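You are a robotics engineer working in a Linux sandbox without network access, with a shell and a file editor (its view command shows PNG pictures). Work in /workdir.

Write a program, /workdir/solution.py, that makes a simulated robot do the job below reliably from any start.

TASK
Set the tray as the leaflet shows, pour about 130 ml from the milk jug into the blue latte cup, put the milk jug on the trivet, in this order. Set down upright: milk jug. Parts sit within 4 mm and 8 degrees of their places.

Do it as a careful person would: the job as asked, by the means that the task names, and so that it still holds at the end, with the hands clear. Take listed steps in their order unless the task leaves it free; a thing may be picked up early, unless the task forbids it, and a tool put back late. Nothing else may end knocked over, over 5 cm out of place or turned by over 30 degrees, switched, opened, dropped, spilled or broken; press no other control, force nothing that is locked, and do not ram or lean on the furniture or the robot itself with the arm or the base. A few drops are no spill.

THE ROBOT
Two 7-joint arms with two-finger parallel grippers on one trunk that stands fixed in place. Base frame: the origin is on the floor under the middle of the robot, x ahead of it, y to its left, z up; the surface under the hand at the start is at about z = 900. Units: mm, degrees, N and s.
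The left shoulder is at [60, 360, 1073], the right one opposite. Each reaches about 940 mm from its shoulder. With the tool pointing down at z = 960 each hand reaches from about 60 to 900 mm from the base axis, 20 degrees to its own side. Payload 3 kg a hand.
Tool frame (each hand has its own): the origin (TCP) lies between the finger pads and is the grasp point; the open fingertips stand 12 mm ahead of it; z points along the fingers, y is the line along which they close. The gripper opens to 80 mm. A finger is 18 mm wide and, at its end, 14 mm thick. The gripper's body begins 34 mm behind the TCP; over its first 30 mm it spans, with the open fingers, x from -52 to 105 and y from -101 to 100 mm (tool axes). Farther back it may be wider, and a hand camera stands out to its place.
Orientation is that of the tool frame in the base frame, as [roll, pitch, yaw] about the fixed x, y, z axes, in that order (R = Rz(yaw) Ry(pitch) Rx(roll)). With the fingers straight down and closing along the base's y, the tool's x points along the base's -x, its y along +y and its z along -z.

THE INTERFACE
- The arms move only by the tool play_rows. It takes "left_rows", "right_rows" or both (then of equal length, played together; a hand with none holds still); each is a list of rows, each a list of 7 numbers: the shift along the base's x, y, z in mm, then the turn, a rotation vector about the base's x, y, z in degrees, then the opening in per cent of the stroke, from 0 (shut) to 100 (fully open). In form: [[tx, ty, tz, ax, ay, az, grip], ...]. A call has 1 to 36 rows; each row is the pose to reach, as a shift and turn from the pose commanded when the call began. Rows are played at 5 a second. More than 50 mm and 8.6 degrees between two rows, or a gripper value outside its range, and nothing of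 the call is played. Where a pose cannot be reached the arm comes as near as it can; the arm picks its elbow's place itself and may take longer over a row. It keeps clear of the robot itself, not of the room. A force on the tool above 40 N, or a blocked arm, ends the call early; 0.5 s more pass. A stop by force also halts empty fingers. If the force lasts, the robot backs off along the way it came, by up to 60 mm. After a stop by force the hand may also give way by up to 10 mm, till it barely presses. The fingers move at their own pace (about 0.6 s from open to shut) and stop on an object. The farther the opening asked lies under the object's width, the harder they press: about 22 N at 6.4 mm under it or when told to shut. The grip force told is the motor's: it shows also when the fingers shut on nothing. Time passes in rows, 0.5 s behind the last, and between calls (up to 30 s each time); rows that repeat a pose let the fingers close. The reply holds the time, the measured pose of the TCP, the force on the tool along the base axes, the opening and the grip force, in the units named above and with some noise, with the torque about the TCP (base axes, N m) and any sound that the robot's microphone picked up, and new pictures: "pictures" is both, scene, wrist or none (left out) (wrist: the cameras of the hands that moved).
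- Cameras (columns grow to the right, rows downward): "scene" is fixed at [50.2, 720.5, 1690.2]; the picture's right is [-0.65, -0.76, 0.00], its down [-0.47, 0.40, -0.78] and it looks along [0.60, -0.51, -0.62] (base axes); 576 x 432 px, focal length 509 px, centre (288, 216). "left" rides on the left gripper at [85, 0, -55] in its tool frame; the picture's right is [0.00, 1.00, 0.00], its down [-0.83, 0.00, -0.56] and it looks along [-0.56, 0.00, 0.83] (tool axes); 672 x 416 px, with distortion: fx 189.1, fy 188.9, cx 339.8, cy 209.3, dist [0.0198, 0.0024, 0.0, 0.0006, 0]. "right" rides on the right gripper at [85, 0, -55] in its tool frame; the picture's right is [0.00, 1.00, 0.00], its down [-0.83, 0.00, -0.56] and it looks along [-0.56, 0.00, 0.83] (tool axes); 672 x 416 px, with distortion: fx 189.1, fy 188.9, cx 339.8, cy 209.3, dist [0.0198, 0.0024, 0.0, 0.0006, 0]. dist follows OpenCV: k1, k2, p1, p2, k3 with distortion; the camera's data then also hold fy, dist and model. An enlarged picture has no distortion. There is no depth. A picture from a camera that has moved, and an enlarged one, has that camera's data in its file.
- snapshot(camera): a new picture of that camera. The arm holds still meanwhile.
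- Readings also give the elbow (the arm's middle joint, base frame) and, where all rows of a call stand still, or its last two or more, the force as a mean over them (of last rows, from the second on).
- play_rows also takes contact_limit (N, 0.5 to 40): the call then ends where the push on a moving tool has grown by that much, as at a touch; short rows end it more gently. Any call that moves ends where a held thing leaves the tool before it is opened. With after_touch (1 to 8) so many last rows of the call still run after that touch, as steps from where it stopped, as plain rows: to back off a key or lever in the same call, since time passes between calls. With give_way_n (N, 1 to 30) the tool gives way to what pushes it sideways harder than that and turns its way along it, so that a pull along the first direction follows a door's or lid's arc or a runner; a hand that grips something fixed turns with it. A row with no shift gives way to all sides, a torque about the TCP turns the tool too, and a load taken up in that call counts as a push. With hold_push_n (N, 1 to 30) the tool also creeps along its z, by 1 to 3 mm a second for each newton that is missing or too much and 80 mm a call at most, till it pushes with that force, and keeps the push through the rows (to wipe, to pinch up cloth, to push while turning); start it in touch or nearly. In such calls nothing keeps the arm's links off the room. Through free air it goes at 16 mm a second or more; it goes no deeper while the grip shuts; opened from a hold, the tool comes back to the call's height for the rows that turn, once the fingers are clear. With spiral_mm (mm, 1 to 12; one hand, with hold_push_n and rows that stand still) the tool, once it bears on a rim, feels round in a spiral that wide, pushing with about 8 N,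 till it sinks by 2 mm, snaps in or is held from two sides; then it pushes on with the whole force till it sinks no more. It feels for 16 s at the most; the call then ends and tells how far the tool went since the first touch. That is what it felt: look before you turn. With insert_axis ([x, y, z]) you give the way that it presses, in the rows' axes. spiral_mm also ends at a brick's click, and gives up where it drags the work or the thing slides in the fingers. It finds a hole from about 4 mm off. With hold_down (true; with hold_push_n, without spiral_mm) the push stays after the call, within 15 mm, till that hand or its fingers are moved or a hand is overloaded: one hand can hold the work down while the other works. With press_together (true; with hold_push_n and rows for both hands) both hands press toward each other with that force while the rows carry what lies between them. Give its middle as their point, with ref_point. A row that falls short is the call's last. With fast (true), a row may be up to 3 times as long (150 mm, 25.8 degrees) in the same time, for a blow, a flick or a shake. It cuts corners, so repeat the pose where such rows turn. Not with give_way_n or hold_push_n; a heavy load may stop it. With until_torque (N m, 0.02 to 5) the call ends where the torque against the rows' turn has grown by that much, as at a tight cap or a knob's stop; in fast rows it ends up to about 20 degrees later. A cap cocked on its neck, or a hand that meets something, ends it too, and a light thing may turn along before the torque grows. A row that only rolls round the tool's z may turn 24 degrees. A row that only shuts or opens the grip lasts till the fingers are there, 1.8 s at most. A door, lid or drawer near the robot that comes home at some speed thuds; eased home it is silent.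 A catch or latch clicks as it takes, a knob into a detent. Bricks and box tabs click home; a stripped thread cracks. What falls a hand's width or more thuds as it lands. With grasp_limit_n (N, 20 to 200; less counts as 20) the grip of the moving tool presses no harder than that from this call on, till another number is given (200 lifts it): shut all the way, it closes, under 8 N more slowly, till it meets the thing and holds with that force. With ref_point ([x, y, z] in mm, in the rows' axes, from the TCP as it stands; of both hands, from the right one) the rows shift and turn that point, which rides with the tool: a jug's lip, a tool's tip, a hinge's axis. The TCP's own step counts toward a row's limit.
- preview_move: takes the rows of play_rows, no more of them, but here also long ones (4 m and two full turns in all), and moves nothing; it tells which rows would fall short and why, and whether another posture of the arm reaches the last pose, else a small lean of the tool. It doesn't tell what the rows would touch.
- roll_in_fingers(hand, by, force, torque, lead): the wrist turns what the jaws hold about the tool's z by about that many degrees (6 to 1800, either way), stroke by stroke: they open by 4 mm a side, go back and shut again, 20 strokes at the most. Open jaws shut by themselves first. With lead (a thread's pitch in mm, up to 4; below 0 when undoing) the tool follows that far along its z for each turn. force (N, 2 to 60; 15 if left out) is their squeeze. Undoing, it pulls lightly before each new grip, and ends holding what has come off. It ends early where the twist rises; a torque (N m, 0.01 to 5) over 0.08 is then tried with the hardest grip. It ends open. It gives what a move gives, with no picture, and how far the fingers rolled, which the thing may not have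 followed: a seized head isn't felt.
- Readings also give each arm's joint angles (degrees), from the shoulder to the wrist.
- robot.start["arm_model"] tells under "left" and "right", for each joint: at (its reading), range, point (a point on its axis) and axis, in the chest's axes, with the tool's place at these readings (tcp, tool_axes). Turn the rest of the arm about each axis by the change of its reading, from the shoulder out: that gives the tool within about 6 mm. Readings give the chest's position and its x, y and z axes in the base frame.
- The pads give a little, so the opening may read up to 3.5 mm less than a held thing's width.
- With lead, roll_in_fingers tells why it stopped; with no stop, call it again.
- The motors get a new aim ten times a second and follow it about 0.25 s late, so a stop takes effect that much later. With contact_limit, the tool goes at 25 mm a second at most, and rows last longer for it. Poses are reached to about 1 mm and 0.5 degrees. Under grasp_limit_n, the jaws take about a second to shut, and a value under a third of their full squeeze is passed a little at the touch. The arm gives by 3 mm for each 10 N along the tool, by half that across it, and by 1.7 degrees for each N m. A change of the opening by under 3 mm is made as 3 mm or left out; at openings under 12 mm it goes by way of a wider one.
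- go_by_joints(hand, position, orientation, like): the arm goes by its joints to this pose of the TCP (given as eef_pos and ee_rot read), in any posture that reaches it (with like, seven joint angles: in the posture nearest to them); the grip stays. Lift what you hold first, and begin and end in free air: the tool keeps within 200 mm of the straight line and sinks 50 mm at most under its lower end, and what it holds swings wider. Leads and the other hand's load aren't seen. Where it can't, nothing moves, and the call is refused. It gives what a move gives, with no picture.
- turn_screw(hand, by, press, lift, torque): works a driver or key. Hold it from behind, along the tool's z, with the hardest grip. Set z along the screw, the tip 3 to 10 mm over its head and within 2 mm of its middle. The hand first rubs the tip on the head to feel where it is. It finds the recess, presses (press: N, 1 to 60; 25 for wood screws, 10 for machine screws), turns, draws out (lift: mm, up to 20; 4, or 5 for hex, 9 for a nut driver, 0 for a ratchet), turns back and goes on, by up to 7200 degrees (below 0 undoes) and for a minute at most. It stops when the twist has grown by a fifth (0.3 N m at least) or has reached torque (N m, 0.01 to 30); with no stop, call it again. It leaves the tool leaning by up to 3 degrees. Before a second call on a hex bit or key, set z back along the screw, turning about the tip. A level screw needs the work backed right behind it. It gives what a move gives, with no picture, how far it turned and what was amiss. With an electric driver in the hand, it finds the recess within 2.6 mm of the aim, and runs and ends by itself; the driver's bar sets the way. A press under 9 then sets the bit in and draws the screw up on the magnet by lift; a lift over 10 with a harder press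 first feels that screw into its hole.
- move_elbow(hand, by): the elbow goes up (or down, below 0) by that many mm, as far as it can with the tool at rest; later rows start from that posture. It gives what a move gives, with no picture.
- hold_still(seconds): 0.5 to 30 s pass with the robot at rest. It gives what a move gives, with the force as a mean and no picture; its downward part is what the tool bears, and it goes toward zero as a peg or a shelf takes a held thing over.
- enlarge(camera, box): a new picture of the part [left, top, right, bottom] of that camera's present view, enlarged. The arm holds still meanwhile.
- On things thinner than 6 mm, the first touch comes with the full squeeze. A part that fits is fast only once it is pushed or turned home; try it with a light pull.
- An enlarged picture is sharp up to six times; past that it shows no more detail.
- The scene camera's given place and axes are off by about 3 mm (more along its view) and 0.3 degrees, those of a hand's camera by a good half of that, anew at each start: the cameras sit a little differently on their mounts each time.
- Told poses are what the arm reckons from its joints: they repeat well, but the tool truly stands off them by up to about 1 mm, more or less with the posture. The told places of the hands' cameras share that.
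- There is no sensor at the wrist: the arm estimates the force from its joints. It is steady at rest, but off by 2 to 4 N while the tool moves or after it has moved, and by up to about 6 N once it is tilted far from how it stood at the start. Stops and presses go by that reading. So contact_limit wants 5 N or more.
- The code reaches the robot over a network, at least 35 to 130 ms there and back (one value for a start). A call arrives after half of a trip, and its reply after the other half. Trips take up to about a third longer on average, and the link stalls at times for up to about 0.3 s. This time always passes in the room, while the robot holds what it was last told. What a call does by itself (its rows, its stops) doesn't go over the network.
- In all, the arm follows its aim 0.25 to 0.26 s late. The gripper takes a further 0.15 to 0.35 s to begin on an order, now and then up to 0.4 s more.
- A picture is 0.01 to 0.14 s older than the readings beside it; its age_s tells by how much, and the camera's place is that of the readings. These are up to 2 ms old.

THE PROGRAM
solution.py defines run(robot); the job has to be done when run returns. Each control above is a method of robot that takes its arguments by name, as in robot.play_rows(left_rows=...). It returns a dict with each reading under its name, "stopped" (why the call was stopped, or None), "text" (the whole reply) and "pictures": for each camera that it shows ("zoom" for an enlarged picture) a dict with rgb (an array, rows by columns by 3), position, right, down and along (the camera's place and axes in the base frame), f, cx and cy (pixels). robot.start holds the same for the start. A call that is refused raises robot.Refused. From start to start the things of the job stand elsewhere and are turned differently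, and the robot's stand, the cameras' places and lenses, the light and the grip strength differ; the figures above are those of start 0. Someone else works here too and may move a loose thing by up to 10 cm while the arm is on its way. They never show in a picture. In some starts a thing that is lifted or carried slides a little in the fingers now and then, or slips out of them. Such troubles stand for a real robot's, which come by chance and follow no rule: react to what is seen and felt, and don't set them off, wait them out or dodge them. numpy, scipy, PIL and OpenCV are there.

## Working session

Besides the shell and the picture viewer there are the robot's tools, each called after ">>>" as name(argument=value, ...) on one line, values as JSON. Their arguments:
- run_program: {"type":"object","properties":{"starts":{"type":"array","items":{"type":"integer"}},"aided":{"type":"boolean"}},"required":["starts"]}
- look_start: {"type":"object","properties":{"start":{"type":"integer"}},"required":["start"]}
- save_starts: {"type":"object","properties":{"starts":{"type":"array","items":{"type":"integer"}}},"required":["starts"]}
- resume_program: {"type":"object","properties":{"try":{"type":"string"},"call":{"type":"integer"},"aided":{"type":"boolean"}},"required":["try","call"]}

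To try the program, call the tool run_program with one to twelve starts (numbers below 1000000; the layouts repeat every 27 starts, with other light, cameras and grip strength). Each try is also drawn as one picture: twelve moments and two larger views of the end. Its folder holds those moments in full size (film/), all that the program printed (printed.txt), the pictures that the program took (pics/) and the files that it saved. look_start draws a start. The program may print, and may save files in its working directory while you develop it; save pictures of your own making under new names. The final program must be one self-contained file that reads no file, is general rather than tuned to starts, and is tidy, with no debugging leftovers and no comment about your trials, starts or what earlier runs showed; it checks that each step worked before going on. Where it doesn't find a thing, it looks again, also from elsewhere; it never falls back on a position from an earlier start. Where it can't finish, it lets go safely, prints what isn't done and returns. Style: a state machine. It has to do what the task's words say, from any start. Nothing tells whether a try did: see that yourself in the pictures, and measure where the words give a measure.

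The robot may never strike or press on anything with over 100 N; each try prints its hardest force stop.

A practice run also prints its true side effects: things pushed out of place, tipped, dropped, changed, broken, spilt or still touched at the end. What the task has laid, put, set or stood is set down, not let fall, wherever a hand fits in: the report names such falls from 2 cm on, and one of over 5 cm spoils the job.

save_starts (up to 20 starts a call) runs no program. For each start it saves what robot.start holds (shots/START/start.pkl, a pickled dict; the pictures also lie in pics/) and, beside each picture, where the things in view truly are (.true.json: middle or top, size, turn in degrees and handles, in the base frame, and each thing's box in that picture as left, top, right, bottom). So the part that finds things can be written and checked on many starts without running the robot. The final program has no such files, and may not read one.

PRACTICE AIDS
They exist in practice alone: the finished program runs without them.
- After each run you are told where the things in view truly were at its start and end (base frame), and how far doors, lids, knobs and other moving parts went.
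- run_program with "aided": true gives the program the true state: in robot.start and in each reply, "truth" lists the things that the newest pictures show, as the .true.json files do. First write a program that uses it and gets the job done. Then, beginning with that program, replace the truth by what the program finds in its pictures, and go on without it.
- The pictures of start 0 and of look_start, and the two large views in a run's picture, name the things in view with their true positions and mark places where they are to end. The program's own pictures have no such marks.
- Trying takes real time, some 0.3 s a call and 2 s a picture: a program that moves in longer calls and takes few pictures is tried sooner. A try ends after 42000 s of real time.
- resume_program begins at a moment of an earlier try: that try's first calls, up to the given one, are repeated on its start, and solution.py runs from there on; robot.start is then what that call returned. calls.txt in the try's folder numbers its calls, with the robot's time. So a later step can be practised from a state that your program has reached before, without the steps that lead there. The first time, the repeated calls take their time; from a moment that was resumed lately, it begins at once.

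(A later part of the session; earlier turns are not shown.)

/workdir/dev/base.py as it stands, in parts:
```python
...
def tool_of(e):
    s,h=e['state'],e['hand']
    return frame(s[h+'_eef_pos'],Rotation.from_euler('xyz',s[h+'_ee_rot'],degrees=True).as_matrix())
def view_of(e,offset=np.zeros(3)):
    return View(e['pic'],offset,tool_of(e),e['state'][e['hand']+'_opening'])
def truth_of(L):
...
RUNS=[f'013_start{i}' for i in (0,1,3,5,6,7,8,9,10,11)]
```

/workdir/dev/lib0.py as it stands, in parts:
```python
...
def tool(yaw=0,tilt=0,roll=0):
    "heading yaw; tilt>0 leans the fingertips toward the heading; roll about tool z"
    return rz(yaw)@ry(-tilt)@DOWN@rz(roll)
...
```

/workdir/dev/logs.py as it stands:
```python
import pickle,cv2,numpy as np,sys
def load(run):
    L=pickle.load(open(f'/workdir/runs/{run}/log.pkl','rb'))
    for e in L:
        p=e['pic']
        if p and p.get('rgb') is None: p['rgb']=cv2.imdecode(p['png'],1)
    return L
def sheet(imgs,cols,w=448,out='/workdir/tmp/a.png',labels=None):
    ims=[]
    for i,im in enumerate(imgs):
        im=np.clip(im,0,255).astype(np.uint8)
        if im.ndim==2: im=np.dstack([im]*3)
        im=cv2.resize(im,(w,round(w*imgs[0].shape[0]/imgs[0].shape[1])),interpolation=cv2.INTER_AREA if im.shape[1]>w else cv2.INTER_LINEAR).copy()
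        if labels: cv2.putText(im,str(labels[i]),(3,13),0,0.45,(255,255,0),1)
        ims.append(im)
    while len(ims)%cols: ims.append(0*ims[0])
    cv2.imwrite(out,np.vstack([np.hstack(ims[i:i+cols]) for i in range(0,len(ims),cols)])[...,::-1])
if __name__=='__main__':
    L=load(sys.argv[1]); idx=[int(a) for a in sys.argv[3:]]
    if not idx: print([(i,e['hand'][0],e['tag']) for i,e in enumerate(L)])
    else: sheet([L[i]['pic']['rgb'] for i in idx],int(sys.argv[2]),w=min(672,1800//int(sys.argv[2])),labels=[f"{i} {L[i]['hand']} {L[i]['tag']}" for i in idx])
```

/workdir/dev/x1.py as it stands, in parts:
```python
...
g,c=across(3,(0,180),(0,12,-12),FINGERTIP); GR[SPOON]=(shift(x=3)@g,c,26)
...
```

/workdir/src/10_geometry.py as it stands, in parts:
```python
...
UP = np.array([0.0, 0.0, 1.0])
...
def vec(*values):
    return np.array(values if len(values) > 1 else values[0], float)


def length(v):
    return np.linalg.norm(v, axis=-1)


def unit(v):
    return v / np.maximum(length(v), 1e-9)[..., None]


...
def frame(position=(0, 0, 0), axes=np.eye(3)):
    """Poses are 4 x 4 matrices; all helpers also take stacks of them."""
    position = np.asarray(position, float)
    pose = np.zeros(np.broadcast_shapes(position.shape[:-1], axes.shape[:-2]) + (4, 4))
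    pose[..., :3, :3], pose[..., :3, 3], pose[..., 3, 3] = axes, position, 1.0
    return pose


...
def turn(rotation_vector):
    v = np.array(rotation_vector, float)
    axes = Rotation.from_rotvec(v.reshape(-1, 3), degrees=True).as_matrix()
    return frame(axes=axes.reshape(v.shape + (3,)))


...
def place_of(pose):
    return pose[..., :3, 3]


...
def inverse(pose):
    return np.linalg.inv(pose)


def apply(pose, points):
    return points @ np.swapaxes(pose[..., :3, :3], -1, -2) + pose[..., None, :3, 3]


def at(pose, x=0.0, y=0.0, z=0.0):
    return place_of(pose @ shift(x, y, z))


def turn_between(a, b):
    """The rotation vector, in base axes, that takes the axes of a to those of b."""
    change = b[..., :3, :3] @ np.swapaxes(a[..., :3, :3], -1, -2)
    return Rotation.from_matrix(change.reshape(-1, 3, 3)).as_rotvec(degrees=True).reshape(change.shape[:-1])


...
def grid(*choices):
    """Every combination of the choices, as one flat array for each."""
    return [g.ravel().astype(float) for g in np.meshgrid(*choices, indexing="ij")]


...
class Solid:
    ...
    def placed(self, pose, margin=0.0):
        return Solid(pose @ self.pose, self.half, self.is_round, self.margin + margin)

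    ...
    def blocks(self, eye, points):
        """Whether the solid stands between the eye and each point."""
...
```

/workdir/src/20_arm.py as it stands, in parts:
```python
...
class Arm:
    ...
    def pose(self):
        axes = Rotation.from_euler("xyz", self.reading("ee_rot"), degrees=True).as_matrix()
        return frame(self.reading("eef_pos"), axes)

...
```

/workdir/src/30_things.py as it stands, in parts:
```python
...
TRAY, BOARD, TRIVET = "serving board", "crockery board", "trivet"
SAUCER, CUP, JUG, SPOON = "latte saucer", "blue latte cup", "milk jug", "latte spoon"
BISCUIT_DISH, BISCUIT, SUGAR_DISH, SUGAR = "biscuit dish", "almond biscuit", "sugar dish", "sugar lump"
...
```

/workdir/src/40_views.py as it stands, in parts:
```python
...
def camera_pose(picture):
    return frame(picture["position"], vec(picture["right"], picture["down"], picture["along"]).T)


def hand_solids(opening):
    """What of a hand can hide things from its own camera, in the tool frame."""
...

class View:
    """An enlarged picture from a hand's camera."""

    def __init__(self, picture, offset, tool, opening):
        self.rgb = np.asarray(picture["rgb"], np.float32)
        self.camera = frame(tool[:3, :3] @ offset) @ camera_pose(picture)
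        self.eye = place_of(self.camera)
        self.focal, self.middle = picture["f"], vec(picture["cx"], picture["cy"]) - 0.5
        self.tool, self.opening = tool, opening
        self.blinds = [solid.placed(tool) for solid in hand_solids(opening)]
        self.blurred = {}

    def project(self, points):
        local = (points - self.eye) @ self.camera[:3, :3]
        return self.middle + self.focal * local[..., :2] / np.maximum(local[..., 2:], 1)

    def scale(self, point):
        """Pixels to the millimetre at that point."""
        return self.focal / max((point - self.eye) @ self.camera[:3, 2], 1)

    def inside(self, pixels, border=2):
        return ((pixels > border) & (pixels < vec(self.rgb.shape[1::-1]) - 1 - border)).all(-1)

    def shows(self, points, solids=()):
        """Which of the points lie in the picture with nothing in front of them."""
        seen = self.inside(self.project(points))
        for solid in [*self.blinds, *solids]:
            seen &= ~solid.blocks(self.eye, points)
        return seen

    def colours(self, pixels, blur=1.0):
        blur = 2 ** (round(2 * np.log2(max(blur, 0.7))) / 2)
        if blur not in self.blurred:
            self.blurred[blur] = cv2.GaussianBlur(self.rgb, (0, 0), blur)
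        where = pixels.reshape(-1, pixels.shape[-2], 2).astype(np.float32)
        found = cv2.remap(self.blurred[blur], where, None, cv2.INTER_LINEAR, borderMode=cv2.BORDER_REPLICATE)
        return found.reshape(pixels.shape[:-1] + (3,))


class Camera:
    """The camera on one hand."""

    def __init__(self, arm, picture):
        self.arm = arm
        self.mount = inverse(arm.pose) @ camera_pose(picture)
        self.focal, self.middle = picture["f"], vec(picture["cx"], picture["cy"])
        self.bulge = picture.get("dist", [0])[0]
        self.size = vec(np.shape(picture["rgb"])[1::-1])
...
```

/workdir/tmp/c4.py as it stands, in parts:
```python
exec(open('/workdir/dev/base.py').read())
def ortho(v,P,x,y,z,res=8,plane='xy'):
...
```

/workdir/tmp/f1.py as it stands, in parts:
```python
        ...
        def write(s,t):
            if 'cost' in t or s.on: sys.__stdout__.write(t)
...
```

View /workdir/tmp/a.png

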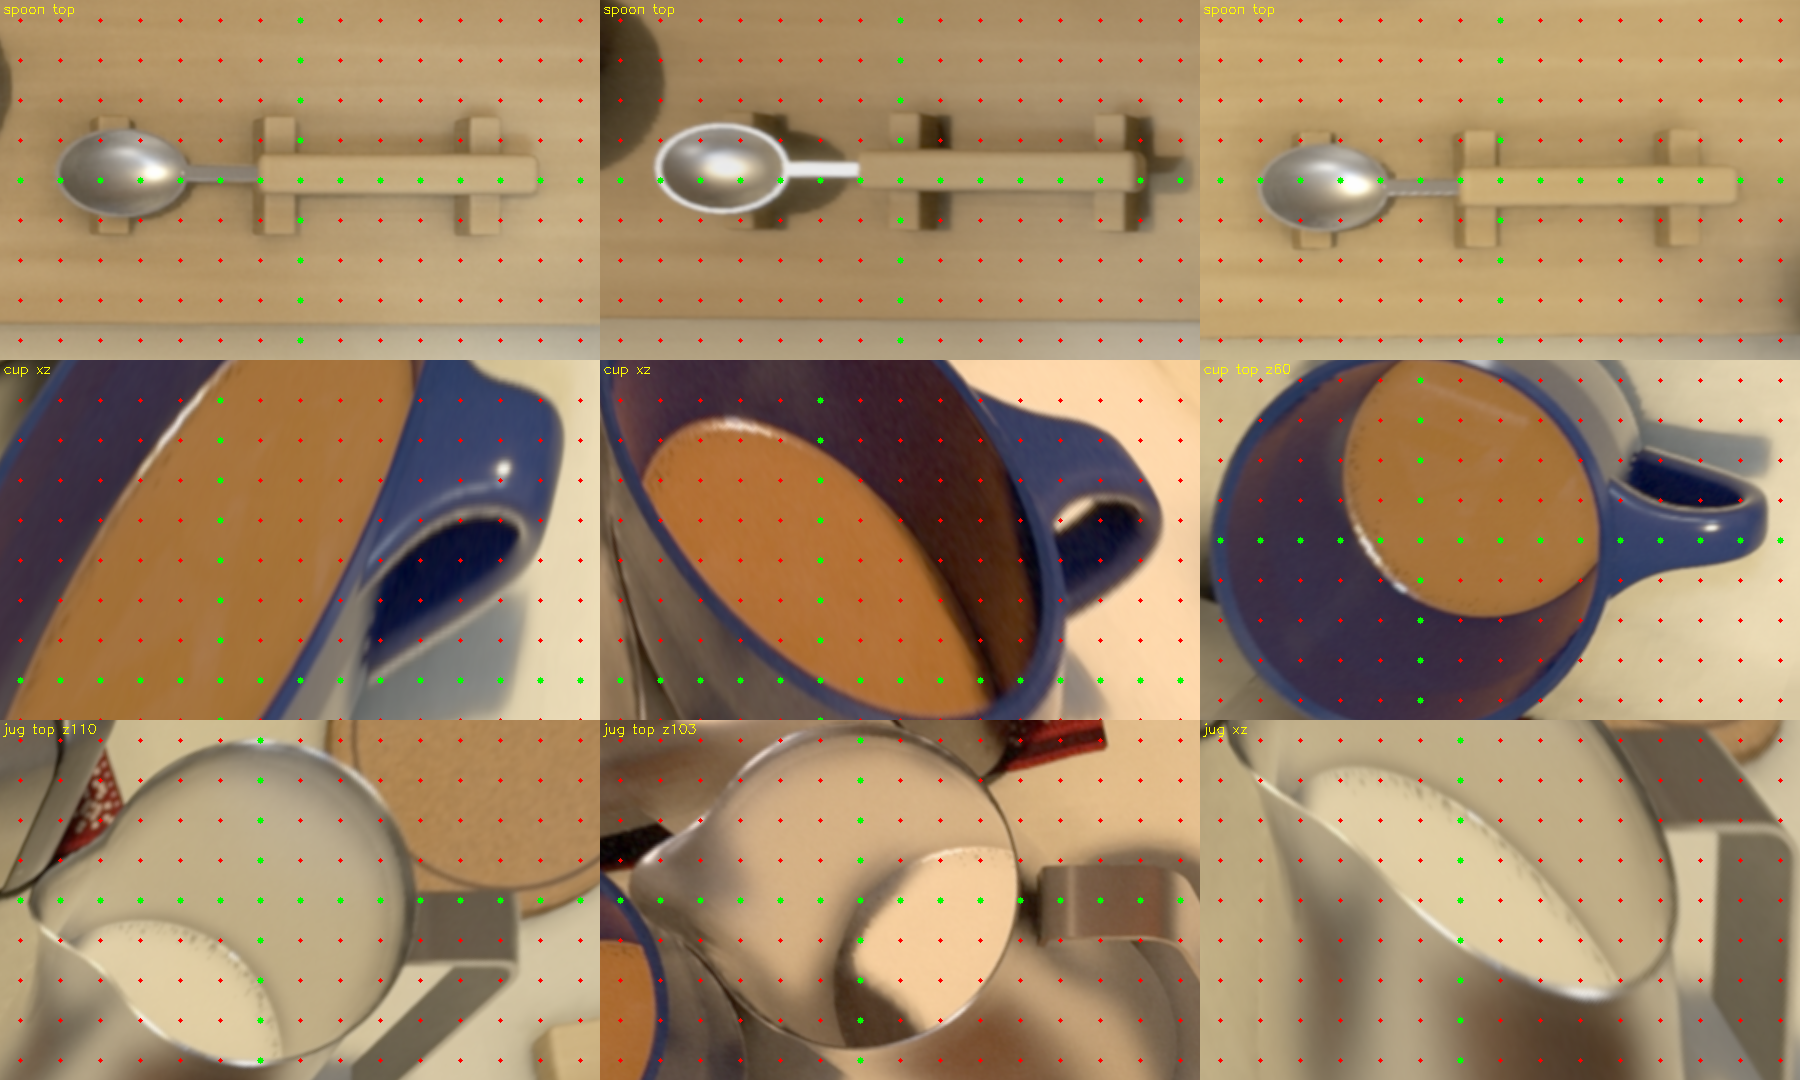

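```bash
cd /workdir && python3 - <<'E'
s=open('src/40_views.py').read()
a=s.index('class View:'); b=s.index('class Camera:')
s=s[:a]+'''class View:
    """An enlarged picture from a hand's camera."""

    def __init__(self, picture, tool, opening, offset=np.zeros(3), white=np.ones(3)):
        self.rgb = np.asarray(picture["rgb"], np.float32) / np.float32(white)
        self.camera = frame(tool[:3, :3] @ offset) @ camera_pose(picture)
        self.eye = place_of(self.camera)
        self.focal, self.middle = picture["f"], vec(picture["cx"], picture["cy"]) - 0.5
        self.tool = tool
        self.blinds = [solid.placed(tool) for solid in hand_solids(opening)]
        self.blurred = {}

    def project(self, points):
        local = (points - self.eye) @ self.camera[:3, :3]
        return self.middle + self.focal * local[..., :2] / np.maximum(local[..., 2:], 1)

    def scale(self, points):
        """Pixels to the millimetre at the points."""
        return self.focal / np.maximum((points - self.eye) @ self.camera[:3, 2], 1)

    def shows(self, points, solids=()):
        """Which of the points lie in the picture with nothing in front of them."""
        pixels = self.project(points)
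        seen = ((pixels > 2) & (pixels < vec(self.rgb.shape[1::-1]) - 3)).all(-1)
        for solid in [*self.blinds, *solids]:
            seen &= ~solid.blocks(self.eye, points)
        return seen

    def colours(self, pixels, blur=1.0):
        blur = 2 ** (round(2 * np.log2(max(blur, 0.7))) / 2)
        if blur not in self.blurred:
            self.blurred[blur] = cv2.GaussianBlur(self.rgb, (0, 0), blur)
        count = pixels.size // 2
        where = np.resize(pixels.astype(np.float32), (count // 1024 + 1, 1024, 2))
        found = cv2.remap(self.blurred[blur], where, None, cv2.INTER_LINEAR, borderMode=cv2.BORDER_REPLICATE)
        return found.reshape(-1, 3)[:count].reshape(pixels.shape[:-1] + (3,))


'''+s[b:]
open('src/40_views.py','w').write(s)
E
cat > src/50_fit.py <<'E'
# ---------------------------------------------------------------- fitting shapes to pictures

TOP, SIDE, INSIDE = (0, 1), (1, 0), (-1, 0)


def edge(corners, z=0.0, faces=(TOP, SIDE), spacing=3.0, weight=1.0):
    """Points on a line through the corners, each with its direction, its two faces and its weight.

    A face is given by how far it looks out (to the right of the line) and up. An edge shows where one of its
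    faces is turned to the eye.
    """
    corners = vec(corners)
    if corners.shape[1] == 2:
        corners = np.column_stack([corners, np.full(len(corners), z)])
    way = np.concatenate([[0], np.cumsum(length(np.diff(corners, axis=0)))])
    count = max(2, round(way[-1] / spacing))
    stops = (np.arange(count) + 0.5) * way[-1] / count
    before, points, after = [np.stack([np.interp(stops + d, way, c) for c in corners.T], -1) for d in (-0.3, 0, 0.3)]
    along = unit(after - before)
    out = unit(np.cross(along, UP))
    normals = [np.broadcast_to(f if len(f) == 3 else f[0] * out + f[1] * UP, out.shape) for f in (faces[0], faces[-1])]
    return np.column_stack([points, along, *normals, np.full(count, weight)])


def oval(x, y=None, middle=(0, 0), span=(0, 360)):
    angle = np.radians(np.linspace(*span, 145))
    return middle + np.stack([x * np.cos(angle), (y or x) * np.sin(angle)], -1)


def oblong(x, y, radius=0.0, middle=(0, 0)):
    arcs = [oval(radius, middle=vec(sx * (x - radius), sy * (y - radius)) + middle, span=(90 * i, 90 * i + 90))
            for i, (sx, sy) in enumerate(((1, 1), (-1, 1), (-1, -1), (1, -1)))]
    return np.concatenate(arcs + [arcs[0][:1]])


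class Look:
    """How a thing shows in pictures: by its edges, or by the outline of a smooth bulk."""

    def __init__(self, edges=(), bulk=None):
        self.edges = np.concatenate(edges) if edges else None
        self.bulk = bulk
        points = bulk if bulk is not None else self.edges[:, :3]
        self.middle = vec(0, 0, np.mean(points[:, 2]))
        self.size = length(points - self.middle).max()

    def seen_from(self, poses, eye):
        """For each pose the edge points, their directions and their weights (none where hidden), in the room."""
        eyes = (eye - place_of(poses))[:, None] @ poses[:, :3, :3]
        if self.bulk is not None:
            ray = unit(eyes - self.middle)
            first = unit(np.cross(ray, (0.6, 0.8, 0)))
            circle = oval(1.0)[:-1:4]
            outward = circle[:, :1] * first + circle[:, 1:] * np.cross(ray, first)
            points = self.bulk[np.argmax(outward @ self.bulk.T, -1)]
            along, weights = np.cross(ray, outward), np.ones(points.shape[:2])
        else:
            points, along, one, other, weights = np.split(self.edges, (3, 6, 9, 12), 1)
            rays = unit(eyes - points)
            facing = np.maximum((rays * one).sum(-1), (rays * other).sum(-1))
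            weights = weights[:, 0] * np.clip(8 * facing, 0, 1)
        return apply(poses, points), along @ np.swapaxes(poses[:, :3, :3], 1, 2), weights


def nearest_edges(view, pixels, normals, reach):
    """How far along each normal the picture has an edge, and how sure that is; the reach is in pixels."""
    step = max(reach / 2, 0.7)
    stops = step * np.arange(-7, 8, dtype=np.float32)
    colours = view.colours(pixels[..., None, :].astype(np.float32) + normals[..., None, :].astype(np.float32) * stops[:, None],
                           0.7 * step)
    change = (colours[..., 2:, :] - colours[..., :-2, :]) / (colours.mean(-2, keepdims=True) + 0.1)
    change = (2 * change + np.roll(change, 1, 1) + np.roll(change, -1, 1)) / 4
    grey = change.mean(-1, keepdims=True)
    change = change + 1.5 * (change - grey)
    contrast = np.sqrt(np.einsum("...i,...i", change, change) / 3)
    left, middle, right = contrast[..., :-2], contrast[..., 1:-1], contrast[..., 2:]
    peaks = (middle >= left) & (middle > right)
    offsets = stops[2:-2] + step * np.clip((right - left) / np.maximum(4 * middle - 2 * left - 2 * right, 1e-6), -0.5, 0.5)
    clear = middle ** 2 / (middle ** 2 + 0.04 ** 2 + (0.3 * contrast.max(-1, keepdims=True)) ** 2)
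    votes = peaks * clear * np.exp(-0.5 * (offsets / reach) ** 2)
    sharp = votes ** 2
    return (sharp * offsets).sum(-1) / (sharp.sum(-1) + 1e-9), votes.max(-1)


def fit(look, starts, views, reach, doubt, solids=(), drift=1.0):
    """Moves each start pose till the thing's edges lie on those in the views.

    The reach (mm) is how far off a start may be, the doubt how freely it may shift (mm) and turn (degrees).
    Each view may drift a little, as the cameras are not quite where they are said to be.
    Returns the poses and, for each, the share of the edges that the pictures bear out.
    """
    poses, count = np.array(starts), 6 + 2 * len(views)
    centres = at(poses, *look.middle)
    play = [drift * (0.4 + 0.003 * length(view.eye - centres.mean(0))) * view.scale(centres).mean() for view in views]
    stiffness = 1 / np.concatenate([doubt[:3], np.radians(doubt[3:]), np.repeat(play, 2) + 1e-3]) ** 2
    drifts = np.zeros((len(poses), len(views), 2))
    for radius in np.concatenate([np.geomspace(reach, 0.5, int(3 * np.log2(reach / 0.5)) + 2), [0.5, 0.5]]):
        centres = at(poses, *look.middle)
        moved = np.concatenate([centres - at(starts, *look.middle), np.radians(turn_between(starts, poses)),
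                                drifts.reshape(len(poses), -1)], 1)
        matrix, pull = np.tile(np.diag(stiffness), (len(poses), 1, 1)), -stiffness * moved
        borne, shown, whole = np.zeros((3, len(poses)))
        for i, view in enumerate(views):
            points, along, weights = look.seen_from(poses, view.eye)
            whole += weights.sum(1)
            weights = weights * view.shows(points, solids)
            pixels = view.project(points)
            normals = unit(view.project(points + 0.1 * along) - pixels)[..., ::-1] * (1, -1)
            spread = max(radius * np.median(view.scale(centres)), 1.2)
            offsets, sure = nearest_edges(view, pixels + drifts[:, i, None], normals, spread)
            slope = np.concatenate([normals, -(normals * (pixels - view.middle)).sum(-1, keepdims=True) / view.focal], -1)
            slope = view.scale(points)[..., None] * slope @ view.camera[:3, :3].T
            rates = np.zeros(points.shape[:2] + (count,))
            rates[..., :3], rates[..., 3:6] = slope, np.cross(points - centres[:, None], slope)
            rates[..., 6 + 2 * i:8 + 2 * i] = normals
            trusted = rates * (weights * sure * 40 / weights.shape[1] / spread ** 2)[..., None]
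            matrix += np.swapaxes(trusted, 1, 2) @ rates
            pull += (trusted * offsets[..., None]).sum(1)
            borne, shown = borne + (weights * sure).sum(1), shown + weights.sum(1)
        change = np.linalg.solve(matrix, pull[..., None])[..., 0]
        poses = frame(centres + change[:, :3]) @ turn(np.degrees(change[:, 3:6])) @ frame(-centres) @ poses
        drifts += change[:, 6:].reshape(drifts.shape)
    return poses, borne / np.maximum(shown, 0.35 * whole + 1e-9)
E
cat > src/55_looks.py <<'E'
def dish_look(rim, wall, z, floor, foot):
    return Look([edge(oval(rim), z), edge(oval(rim - wall), z, (TOP, INSIDE), weight=0.5),
                 edge(oval(floor), 8, [(-0.85, 0.53)], weight=0.6), edge(oval(foot), 0, [(0.85, -0.45)], weight=0.3)])


def recess(corners):
    return [edge(corners, 16, [TOP], 6), edge(corners, 11, [INSIDE], 6, 0.5)]


def mirrored(corners):
    corners = vec(corners)
    return np.concatenate([corners, corners[::-1] * (1, -1, 1)[:corners.shape[1]]])


SPOUT = [(-29, 29, 110), (-36, 20.5, 110), (-42, 14.5, 110), (-50, 9, 109), (-56, 4, 108), (-57.5, 0, 108)]
LOOKS = {
    TRAY: Look([edge(oblong(165, 95, 14), 16, spacing=10), edge(oblong(165, 95, 14), 0, [SIDE], 14, 0.7),
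                *recess(oval(31.5, middle=(-78, 0))), *recess(oval(21.3, middle=(48, 34))),
                *recess(oval(16.3, middle=(122, 34))), *recess(oblong(64.5, 13.5, 13.5, (80, -52)))]),
    BOARD: Look([edge(oblong(155, 120), 10, spacing=12)]),
    TRIVET: Look([edge(oval(56), 8, spacing=6), edge(oval(56), 0, [SIDE], 6, 0.5), edge(oval(50), 8, [TOP], 8, 0.5),
                  edge(oval(48), 8, [TOP], 8, 0.5)]),
    SAUCER: Look([edge(oval(70), 21, spacing=6), edge(oval(67.5), 21, [TOP], 6)]),
    BISCUIT_DISH: dish_look(29, 2.5, 22, 17.5, 20),
    SUGAR_DISH: dish_look(24, 2.5, 19, 13.5, 15),
    BISCUIT: Look(bulk=np.concatenate([np.column_stack([oval(r), np.full(145, z)]) for r, z in
                                       ((14, 0), (16, 3), (16.5, 6), (15.6, 10), (13.5, 13.5), (10, 16.5), (5, 18.5))])),
    SUGAR: Look([edge(oblong(8, 8), 16, spacing=2), edge(oblong(8, 8), 0, [SIDE], 2, 0.7),
                 *[edge([(8 * x, 8 * y, 0), (8 * x, 8 * y, 16)], faces=[(x, 0, 0), (0, y, 0)], spacing=2)
                   for x in (-1, 1) for y in (-1, 1)]]),
    SPOON: Look([edge(oval(16, 11, (-44, 0), (12, 348)), 7), edge([(-10, 2), (-28, 2)], 6), edge([(-28, -2), (-10, -2)], 6),
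                 edge(oblong(35, 5, 1, (25, 0)), 8, weight=0.6), edge(oblong(35, 5, 1, (25, 0)), 0, [SIDE], weight=0.4)]),
    CUP: Look([edge(oval(50, span=(18, 342)), 65, spacing=5), edge(oval(46.5), 65, (TOP, INSIDE), 5, 0.6),
               edge(mirrored([(49, -13, 63), (54, -9.5, 62), (61, -7.5, 62), (72, -7, 61), (80, -7, 56), (84, -5, 48),
                              (85, 0, 46)]), weight=1.3)]),
    JUG: Look([edge(np.concatenate([np.column_stack([oval(41, span=(-135, 135)), np.full(145, 110)]), mirrored(SPOUT)]),
                    spacing=4),
               edge(oval(44), 0, [SIDE], 6, 0.5),
               edge([(45, -9), (71, -9)], 103), edge([(71, 9), (45, 9)], 103),
               *[edge([(73, y, 100), (73, y, 34)], faces=[(1, 0, 0), (0, np.sign(y), 0)], spacing=4) for y in (-9, 9)]]),
}
E
python3 - <<'E'
s=open('/workdir/dev/base.py').read()
s=s.replace("""def view_of(e,offset=np.zeros(3)):
    return View(e['pic'],offset,tool_of(e),e['state'][e['hand']+'_opening'])""","""def view_of(e,offset=np.zeros(3),white=vec(190,168,130)):
    v=View(e['pic'],tool_of(e),e['state'][e['hand']+'_opening'],offset,white); v.raw=e['pic']['rgb']; return v
def overlay(v,look,pose,size=360,solids=(),margin=1.25):
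    p,a,w=look.seen_from(pose[None],v.eye); ok=(w[0]>0.05)&v.shows(p[0],solids); u=v.project(p[0]); lo,hi=u.min(0),u.max(0); c=(lo+hi)/2; k=size/max((hi-lo).max()*margin,20)
    M=np.array([[k,0,size/2-k*c[0]],[0,k,size/2-k*c[1]]]); im=cv2.warpAffine((255*(v.raw/255)**0.65).astype(np.uint8),M,(size,size),flags=cv2.INTER_CUBIC)
    for q in u[ok]: cv2.circle(im,tuple(((M[:,:2]@q+M[:,2])*16).astype(int)),20,(255,0,0),-1,cv2.LINE_AA,4)
    return im""")
open('/workdir/dev/base.py','w').write(s)
E
cat > tmp/v1.py <<'E'
exec(open('/workdir/dev/base.py').read())
import time
names=[TRAY,SAUCER,BISCUIT_DISH,SUGAR_DISH,BISCUIT,SUGAR,SPOON,TRIVET,CUP,JUG]
ims=[];lab=[]
rng=np.random.default_rng(0)
for r in RUNS[int(sys.argv[1]):][:1]:
    L=load(r); T,P=truth_of(L)
    for n in names:
        vs=[view_of(e) for e in L if e['tag']==n]
        st=frame(rng.normal(0,2,(12,3)))@P[n]@turn(rng.normal(0,2,(12,3))); t=time.time()
        Q,s=fit(LOOKS[n],st,vs,4,vec(20,20,5,8,8,20)); b=np.argmax(s)
        print(n,'%.2fs'%(time.time()-t),np.sort(s)[::-1][[0,3,6,11]],at(Q[b],*LOOKS[n].middle)-at(P[n],*LOOKS[n].middle),turn_between(P[n],Q[b]))
        for v in vs:
            q,s1=fit(LOOKS[n],Q[b][None],[v],2,vec(5,5,5,.01,.01,.01),drift=0); ims.append(overlay(v,LOOKS[n],q[0])); lab.append('%.2f'%s1[0])
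sheet(ims,5,360,labels=lab)
E
python3 tmp/v1.py 1
```

```text
serving board 0.24s [0.79 0.78 0.78 0.78] [ 0.3  -1.55 -2.02] [-0.44 -0.08  0.22]
latte saucer 0.12s [0.73 0.73 0.73 0.73] [ 0.33 -0.17 -1.37] [-0.53 -0.43 -0.96]
biscuit dish 0.12s [0.62 0.62 0.61 0.52] [ 1.27 -4.42 -5.01] [-0.84 -0.31 -1.32]
sugar dish 0.11s [0.7 0.7 0.7 0.7] [-1.06 -3.6  -4.55] [-1.68 -0.5  -5.75]
almond biscuit 0.06s [0.84 0.84 0.84 0.83] [-1.9  -2.98  0.82] [-3.57 -4.   -4.54]
sugar lump 0.08s [0.7  0.7  0.69 0.54] [-0.14 -4.76 -7.36] [-1.57 -0.86  1.51]
latte spoon 0.11s [0.7  0.7  0.69 0.6 ] [-0.56 -2.51 -5.81] [-0.14 -1.4   0.65]
trivet 0.13s [0.63 0.6  0.6  0.48] [ 0.99 -0.35 -4.48] [-0.44 -0.5   2.97]
blue latte cup 0.10s [0.64 0.63 0.63 0.53] [ 0.64 -0.98 -2.74] [ 0.14  0.22 -0.39]
milk jug 0.12s [0.62 0.62 0.61 0.51] [ 1.83 -0.93 -2.98] [-0.25  0.3  -0.32]
```

View /workdir/tmp/a.png

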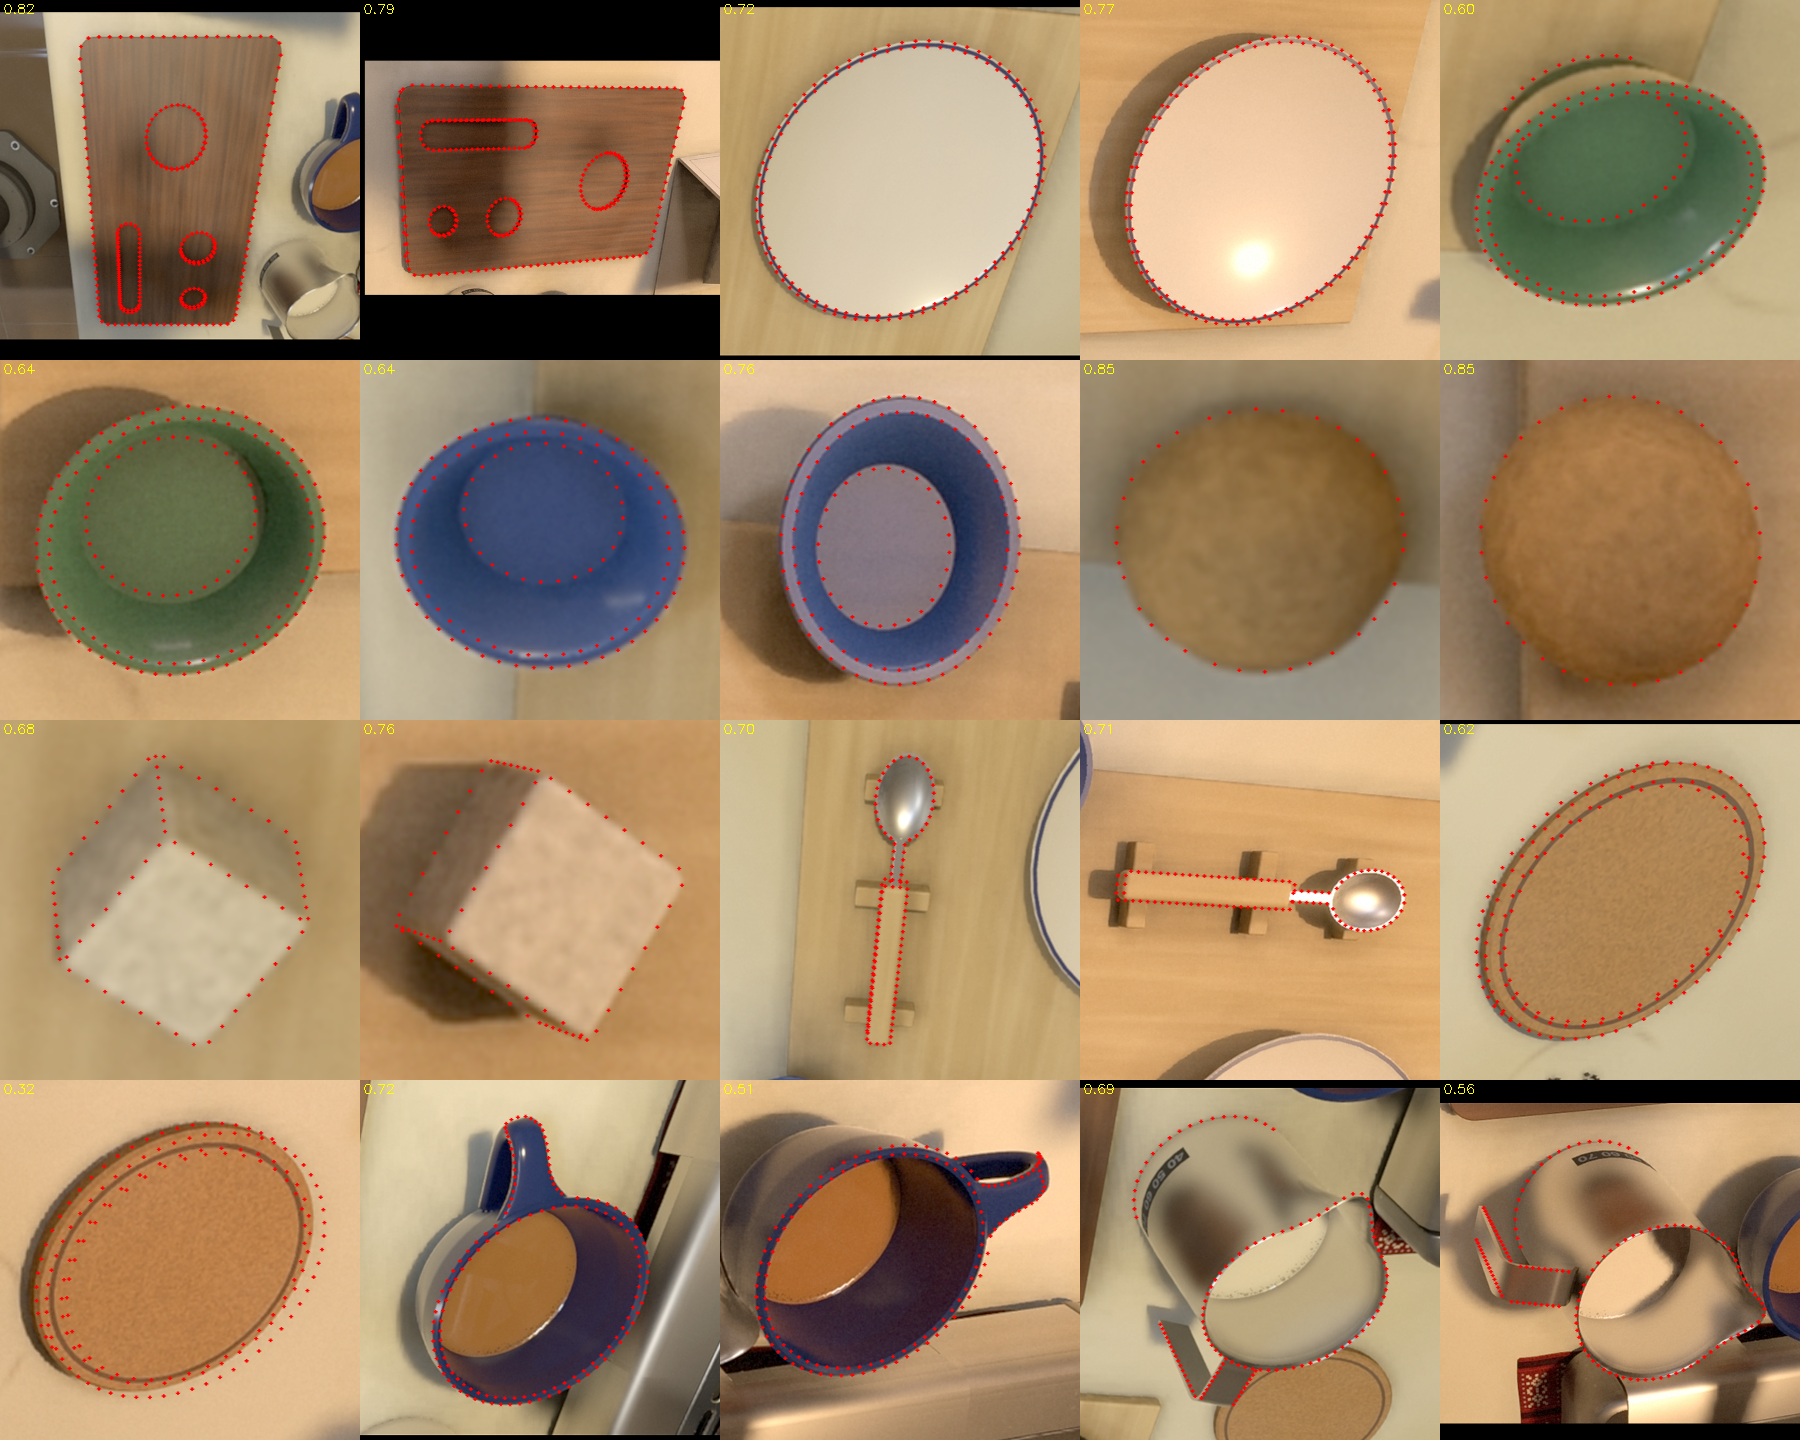

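```bash
cd /workdir && cat > tmp/c5.py <<'E'
exec(open('/workdir/dev/base.py').read())
def ortho(v,f,a,b,res=14):
    A,B=np.meshgrid(np.arange(*a,1/res),np.arange(b[1],b[0],-1/res)); pts=f(A,B)
    im=v.colours(v.project(apply(v.tool,pts.reshape(-1,3))).reshape(A.shape+(2,)),0.7); im=(255*np.clip(im/1.3,0,1)**0.6).astype(np.uint8).copy()
    for gx in range(int(np.ceil(a[0]/5))*5,a[1],5):
        for gy in range(int(np.ceil(b[0]/5))*5,b[1],5): cv2.circle(im,(int((gx-a[0])*res),int((b[1]-gy)*res)),2 if gx!=40 and gy else 3,(255,0,0) if gx!=40 and gy else (0,255,0),-1)
    return im
ims=[]
L=load(RUNS[3]); v=view_of(L[3])
for s in(-1,1):
    ims.append(ortho(v,lambda A,B:np.stack([0*A+9,s*A,B],-1),(35,75),(-25,15)))
L=load(RUNS[0]); v=view_of(L[24])
ims.append(ortho(v,lambda A,B:np.stack([0*A+9,-A,B],-1),(35,75),(-25,15)))
L=load(RUNS[3]); v=view_of(L[3])
for s in(-1,1):
    ims.append(ortho(v,lambda A,B:np.stack([B,s*A,0*A-4.5],-1),(35,75),(-20,20)))
L=load(RUNS[0]); v=view_of(L[24])
ims.append(ortho(v,lambda A,B:np.stack([B,-A,0*A-4.5],-1),(35,75),(-20,20)))
sheet(ims,3,560)
E
python3 tmp/c5.py
```

```text
(no output)
```

View /workdir/tmp/a.png

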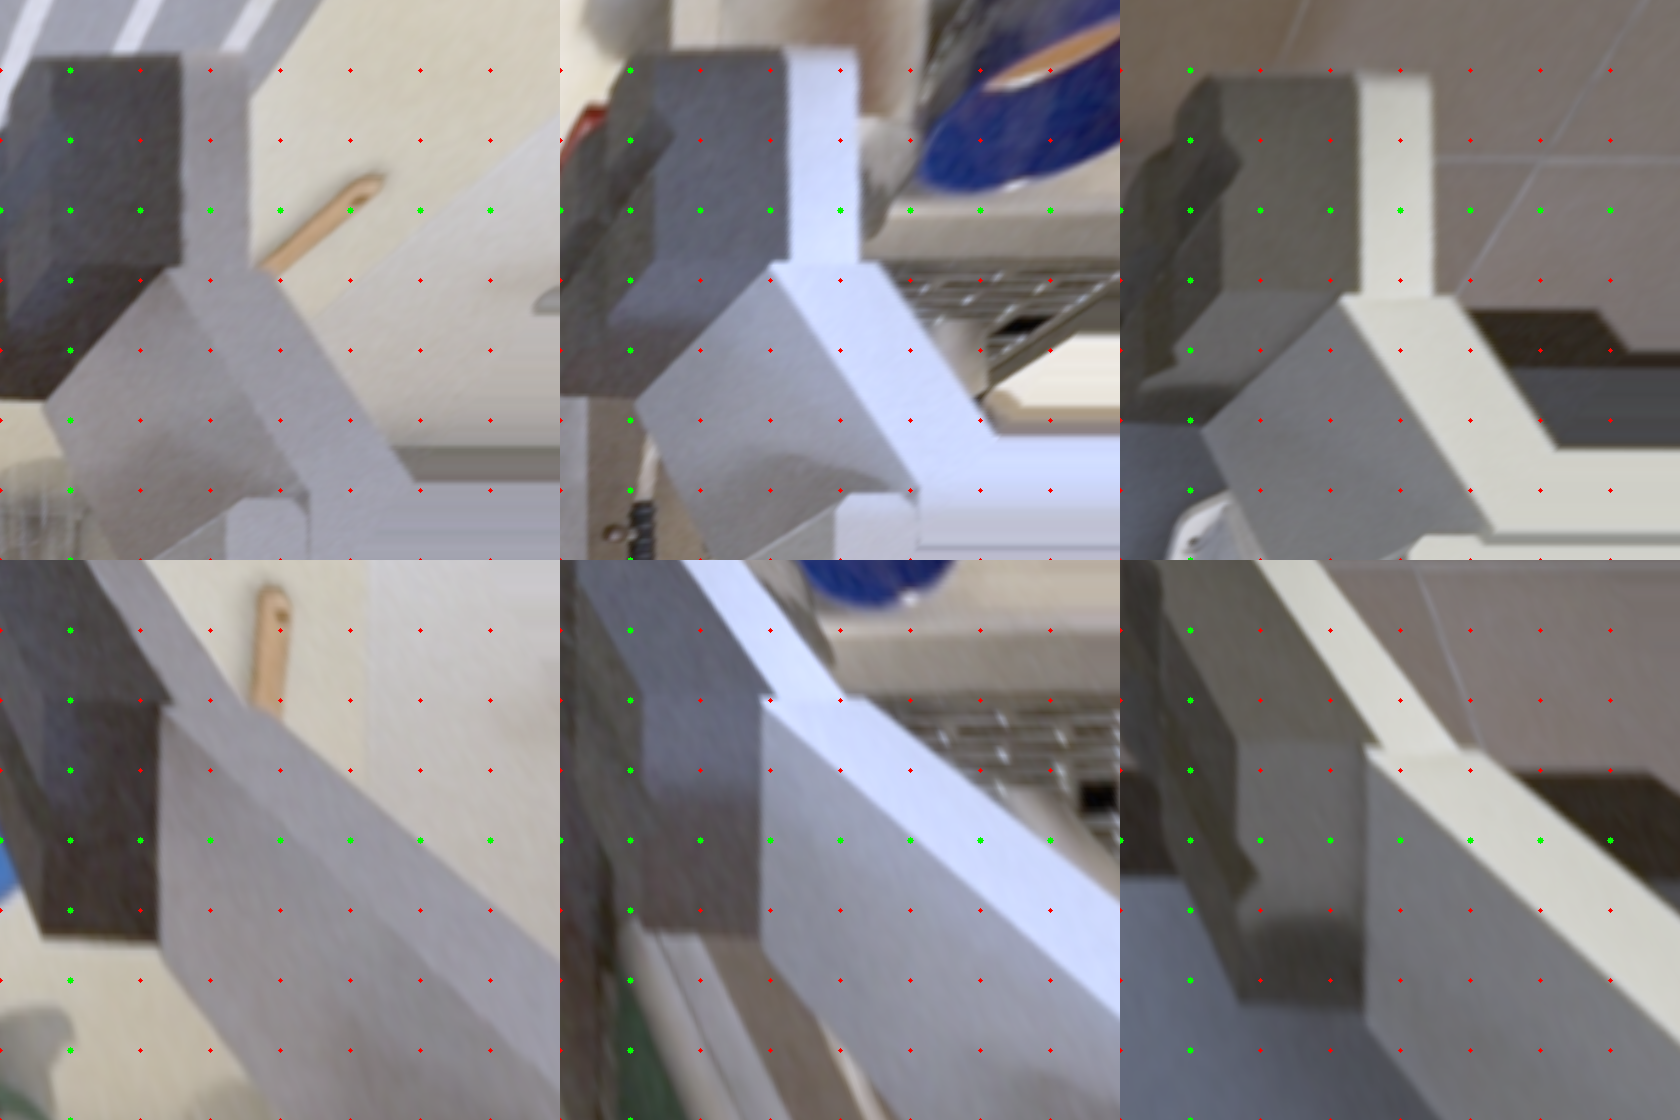

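```bash
cd /workdir && cat > tmp/v2.py <<'E'
exec(open('/workdir/dev/base.py').read())
LINES=np.array([[(9,41.5,11),(9,54,11)],[(9,50.3,-3.5),(9,50.3,10)],[(9,55.3,-3.5),(9,55.3,10)],[(-7.5,49,-4.5),(7.5,49,-4.5)],[(-8.5,41,-4.5),(-8.5,48,-4.5)],
 [(9,50,-6),(9,57,-17)],[(9,57.6,-6),(9,63,-14.5)],[(-9,50,-6),(-9,56,-15.5)]],float)
ALL=[(r,e) for r in RUNS for e in load(r) if e['tag']=='fingers']
V=[view_of(e) for r,e in ALL]
def mk(LINES): return Look([edge(l*(1,s,1),faces=[(1,0,0)],spacing=1.0) for l in LINES for s in(-1,1)])
rng=np.random.default_rng(0)
for it in range(4):
    look=mk(LINES); offs=[];res=[];sup=[]
    for v in V:
        st=v.tool@frame(np.stack(grid((-2.5,0,2.5),(-2,0,2),(-2.5,0,2.5)),-1))
        Q,s=fit(look,st,[v],1.5,vec(4,4,4,.01,.01,.01),drift=0); b=np.argmax(s); offs.append(-place_of(inverse(v.tool)@Q[b])); sup.append(s[b])
        r=[]
        for l in LINES:
            rr=[]
            for sg in(-1,1):
                p,a,w=Look([edge(l*(1,sg,1),faces=[(1,0,0)],spacing=1.0)]).seen_from(Q[b][None],v.eye); u=v.project(p); n=unit(v.project(p+0.1*a)-u)[...,::-1]*(1,-1)
                o,su=nearest_edges(v,u,n,2.5)
                # 3d move perpendicular to ray and edge
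                m=unit(np.cross(a[0,0],p[0].mean(0)-v.eye)); k=((v.project(p+m)-u)*n).sum(-1); d=np.median((o/k)[0]); rr.append((v.tool[:3,:3].T@m)*d*(1,sg,1) if su.mean()>0.4 else np.full(3,np.nan))
            r.append(np.nanmean(rr,0) if np.isfinite(rr).any() else np.full(3,np.nan))
        res.append(r)
    offs=np.array(offs); res=np.nanmedian(np.array(res),0); print(it,'mean off',offs.mean(0),'sd',offs.std(0),'support',np.percentile(sup,[0,10,50]),'res',length(res))
    LINES=LINES+res[:,None]-offs.mean(0)*(1,0,1)
print(LINES.round(1).tolist())
for r in RUNS:
    for h in('left','right'):
        i=[k for k,(rr,e) in enumerate(ALL) if rr==r and e['hand']==h]; print(r,h,*offs[i],np.array(sup)[i])
E
python3 tmp/v2.py 2>&1 | grep -v Warn
```

```text
0 mean off [-2.08  0.11  2.77] sd [1.03 1.87 1.68] support [0.52 0.57 0.66] res [0.03 0.02 0.05 0.21 0.04 0.23 0.19 0.14]
1 mean off [-0.28 -0.51  0.78] sd [1.18 2.17 1.85] support [0.53 0.64 0.7 ] res [0.02 0.01 0.05 0.06 0.05 0.12 0.08 0.06]
2 mean off [-0.13 -0.73  0.22] sd [1.24 2.12 1.96] support [0.54 0.65 0.7 ] res [0.01 0.   0.03 0.03 0.06 0.01 0.04 0.06]
3 mean off [-0.04 -0.9  -0.12] sd [1.28 2.17 2.03] support [0.52 0.65 0.71] res [0.01 0.01 0.02 0.01 0.05 0.02 0.01 0.02]
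[[[11.5, 41.5, 7.3], [11.5, 54.0, 7.3]], [[11.5, 50.3, -7.2], [11.5, 50.3, 6.3]], [[11.4, 55.2, -7.2], [11.4, 55.2, 6.3]], [[-5.0, 48.8, -7.9], [10.0, 48.8, -7.9]], [[-5.9, 41.0, -8.0], [-5.9, 48.0, -8.0]], [[11.8, 50.2, -9.5], [11.8, 57.2, -20.5]], [[11.7, 57.8, -9.5], [11.7, 63.2, -18.0]], [[-6.5, 50.0, -9.7], [-6.5, 56.0, -19.2]]]
013_start0 left [ 0.4   0.39 -1.55] [ 0.34  0.17 -1.81] [ 0.62  0.64 -1.1 ] [0.88 0.86 0.85]
013_start0 right [ 1.73 -2.47  1.73] [ 1.65 -2.77  1.23] [ 1.61 -2.61  1.58] [0.67 0.67 0.69]
013_start1 left [-2.5  -2.54  0.92] [ 0.15  3.2  -0.67] [-2.47 -2.78  1.22] [0.69 0.76 0.68]
013_start1 right [ 1.52  0.48 -0.25] [ 1.36 -0.04 -0.5 ] [ 1.73  0.48 -1.64] [0.77 0.66 0.78]
013_start3 left [ 1.81 -0.13 -2.68] [-1.13  2.29  0.31] [ 1.7  -0.21 -2.65] [0.88 0.73 0.86]
013_start3 right [-1.22 -3.64  0.69] [-1.14 -3.68  0.61] [-1.19 -3.77  0.7 ] [0.72 0.66 0.65]
013_start5 left [-0.16  1.17  1.15] [-0.02  1.21  0.86] [0.03 1.94 1.5 ] [0.7  0.68 0.72]
013_start5 right [ 0.09 -3.95 -2.08] [ 1.4  -0.23 -3.67] [-0.01  0.33 -2.4 ] [0.7  0.71 0.67]
013_start6 left [-1.43 -0.39 -4.43] [ 1.34  2.02 -2.22] [ 0.07  2.84 -0.93] [0.54 0.75 0.66]
013_start6 right [1.08 2.7  0.92] [-0.88 -3.75  2.62] [-0.73 -3.33  2.72] [0.72 0.71 0.71]
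013_start7 left [ 1.43 -1.87  0.88] [-2.95  1.18  4.33] [-1.23  0.54  3.78] [0.77 0.75 0.67]
013_start7 right [ 0.58 -2.35 -1.76] [ 1.37 -2.26 -2.86] [ 1.45 -2.73 -2.45] [0.64 0.65 0.72]
013_start8 left [-0.47 -3.09 -1.39] [-0.47  1.58 -0.91] [-0.18 -3.35 -1.41] [0.67 0.69 0.68]
013_start8 right [-1.35 -0.61  1.71] [-1.36 -0.43  1.13] [-2.67 -1.87  2.64] [0.71 0.63 0.71]
013_start9 left [-0.56 -3.11 -0.96] [-1.08 -3.48 -0.89] [-0.22 -3.4  -1.11] [0.7  0.69 0.74]
013_start9 right [ 1.82 -3.44  0.56] [-0.18 -0.19 -2.56] [ 0.14 -0.29 -2.46] [0.65 0.52 0.56]
013_start10 left [ 0.03 -3.64  2.28] [-2.01  3.08  4.4 ] [-0.01 -3.72  2.76] [0.69 0.74 0.68]
013_start10 right [ 1.89 -0.77 -0.56] [-0.55 -2.11  1.26] [-0.3  -1.98  1.22] [0.74 0.71 0.7 ]
013_start11 left [ 0.72  2.57 -2.52] [ 1.26  1.95 -2.82] [ 0.67  2.33 -2.63] [0.76 0.86 0.81]
013_start11 right [-1.01 -1.51  0.69] [-0.43 -1.28  0.41] [-2.25 -3.11  1.94] [0.71 0.74 0.72]
```

```bash
cd /workdir && cat > tmp/v2b.py <<'E'
exec(open('/workdir/tmp/v2.py').read().split('rng=')[0])
look=mk(LINES); ims=[];lab=[]
for k in (6,7,8,24,25,26):
    v=V[k]
    st=v.tool@frame(np.stack(grid(np.arange(-6,6.1,2),np.arange(-4,4.1,2),np.arange(-6,6.1,2)),-1))
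    Q,s=fit(look,st,[v],1.0,vec(4,4,4,.01,.01,.01),drift=0); b=np.argmax(s); off=-place_of(inverse(v.tool)@Q[b])
    im=overlay(v,look,Q[b],900,margin=1.1)[330:570]; ims.append(im); lab.append(f'{ALL[k][0]} {off} {s[b]:.2f}')
sheet(ims,2,900,labels=lab); print(lab)
E
python3 tmp/v2b.py
```

```text
['013_start1 [-1.45 -0.18  2.14] 0.65', '013_start1 [-0.96  0.42  3.6 ] 0.75', '013_start1 [-2.42  3.31  3.28] 0.75', '013_start6 [-3.15 -4.33  3.04] 0.62', '013_start6 [-1.4   2.76  4.71] 0.71', '013_start6 [-1.14  2.07  1.64] 0.74']
```

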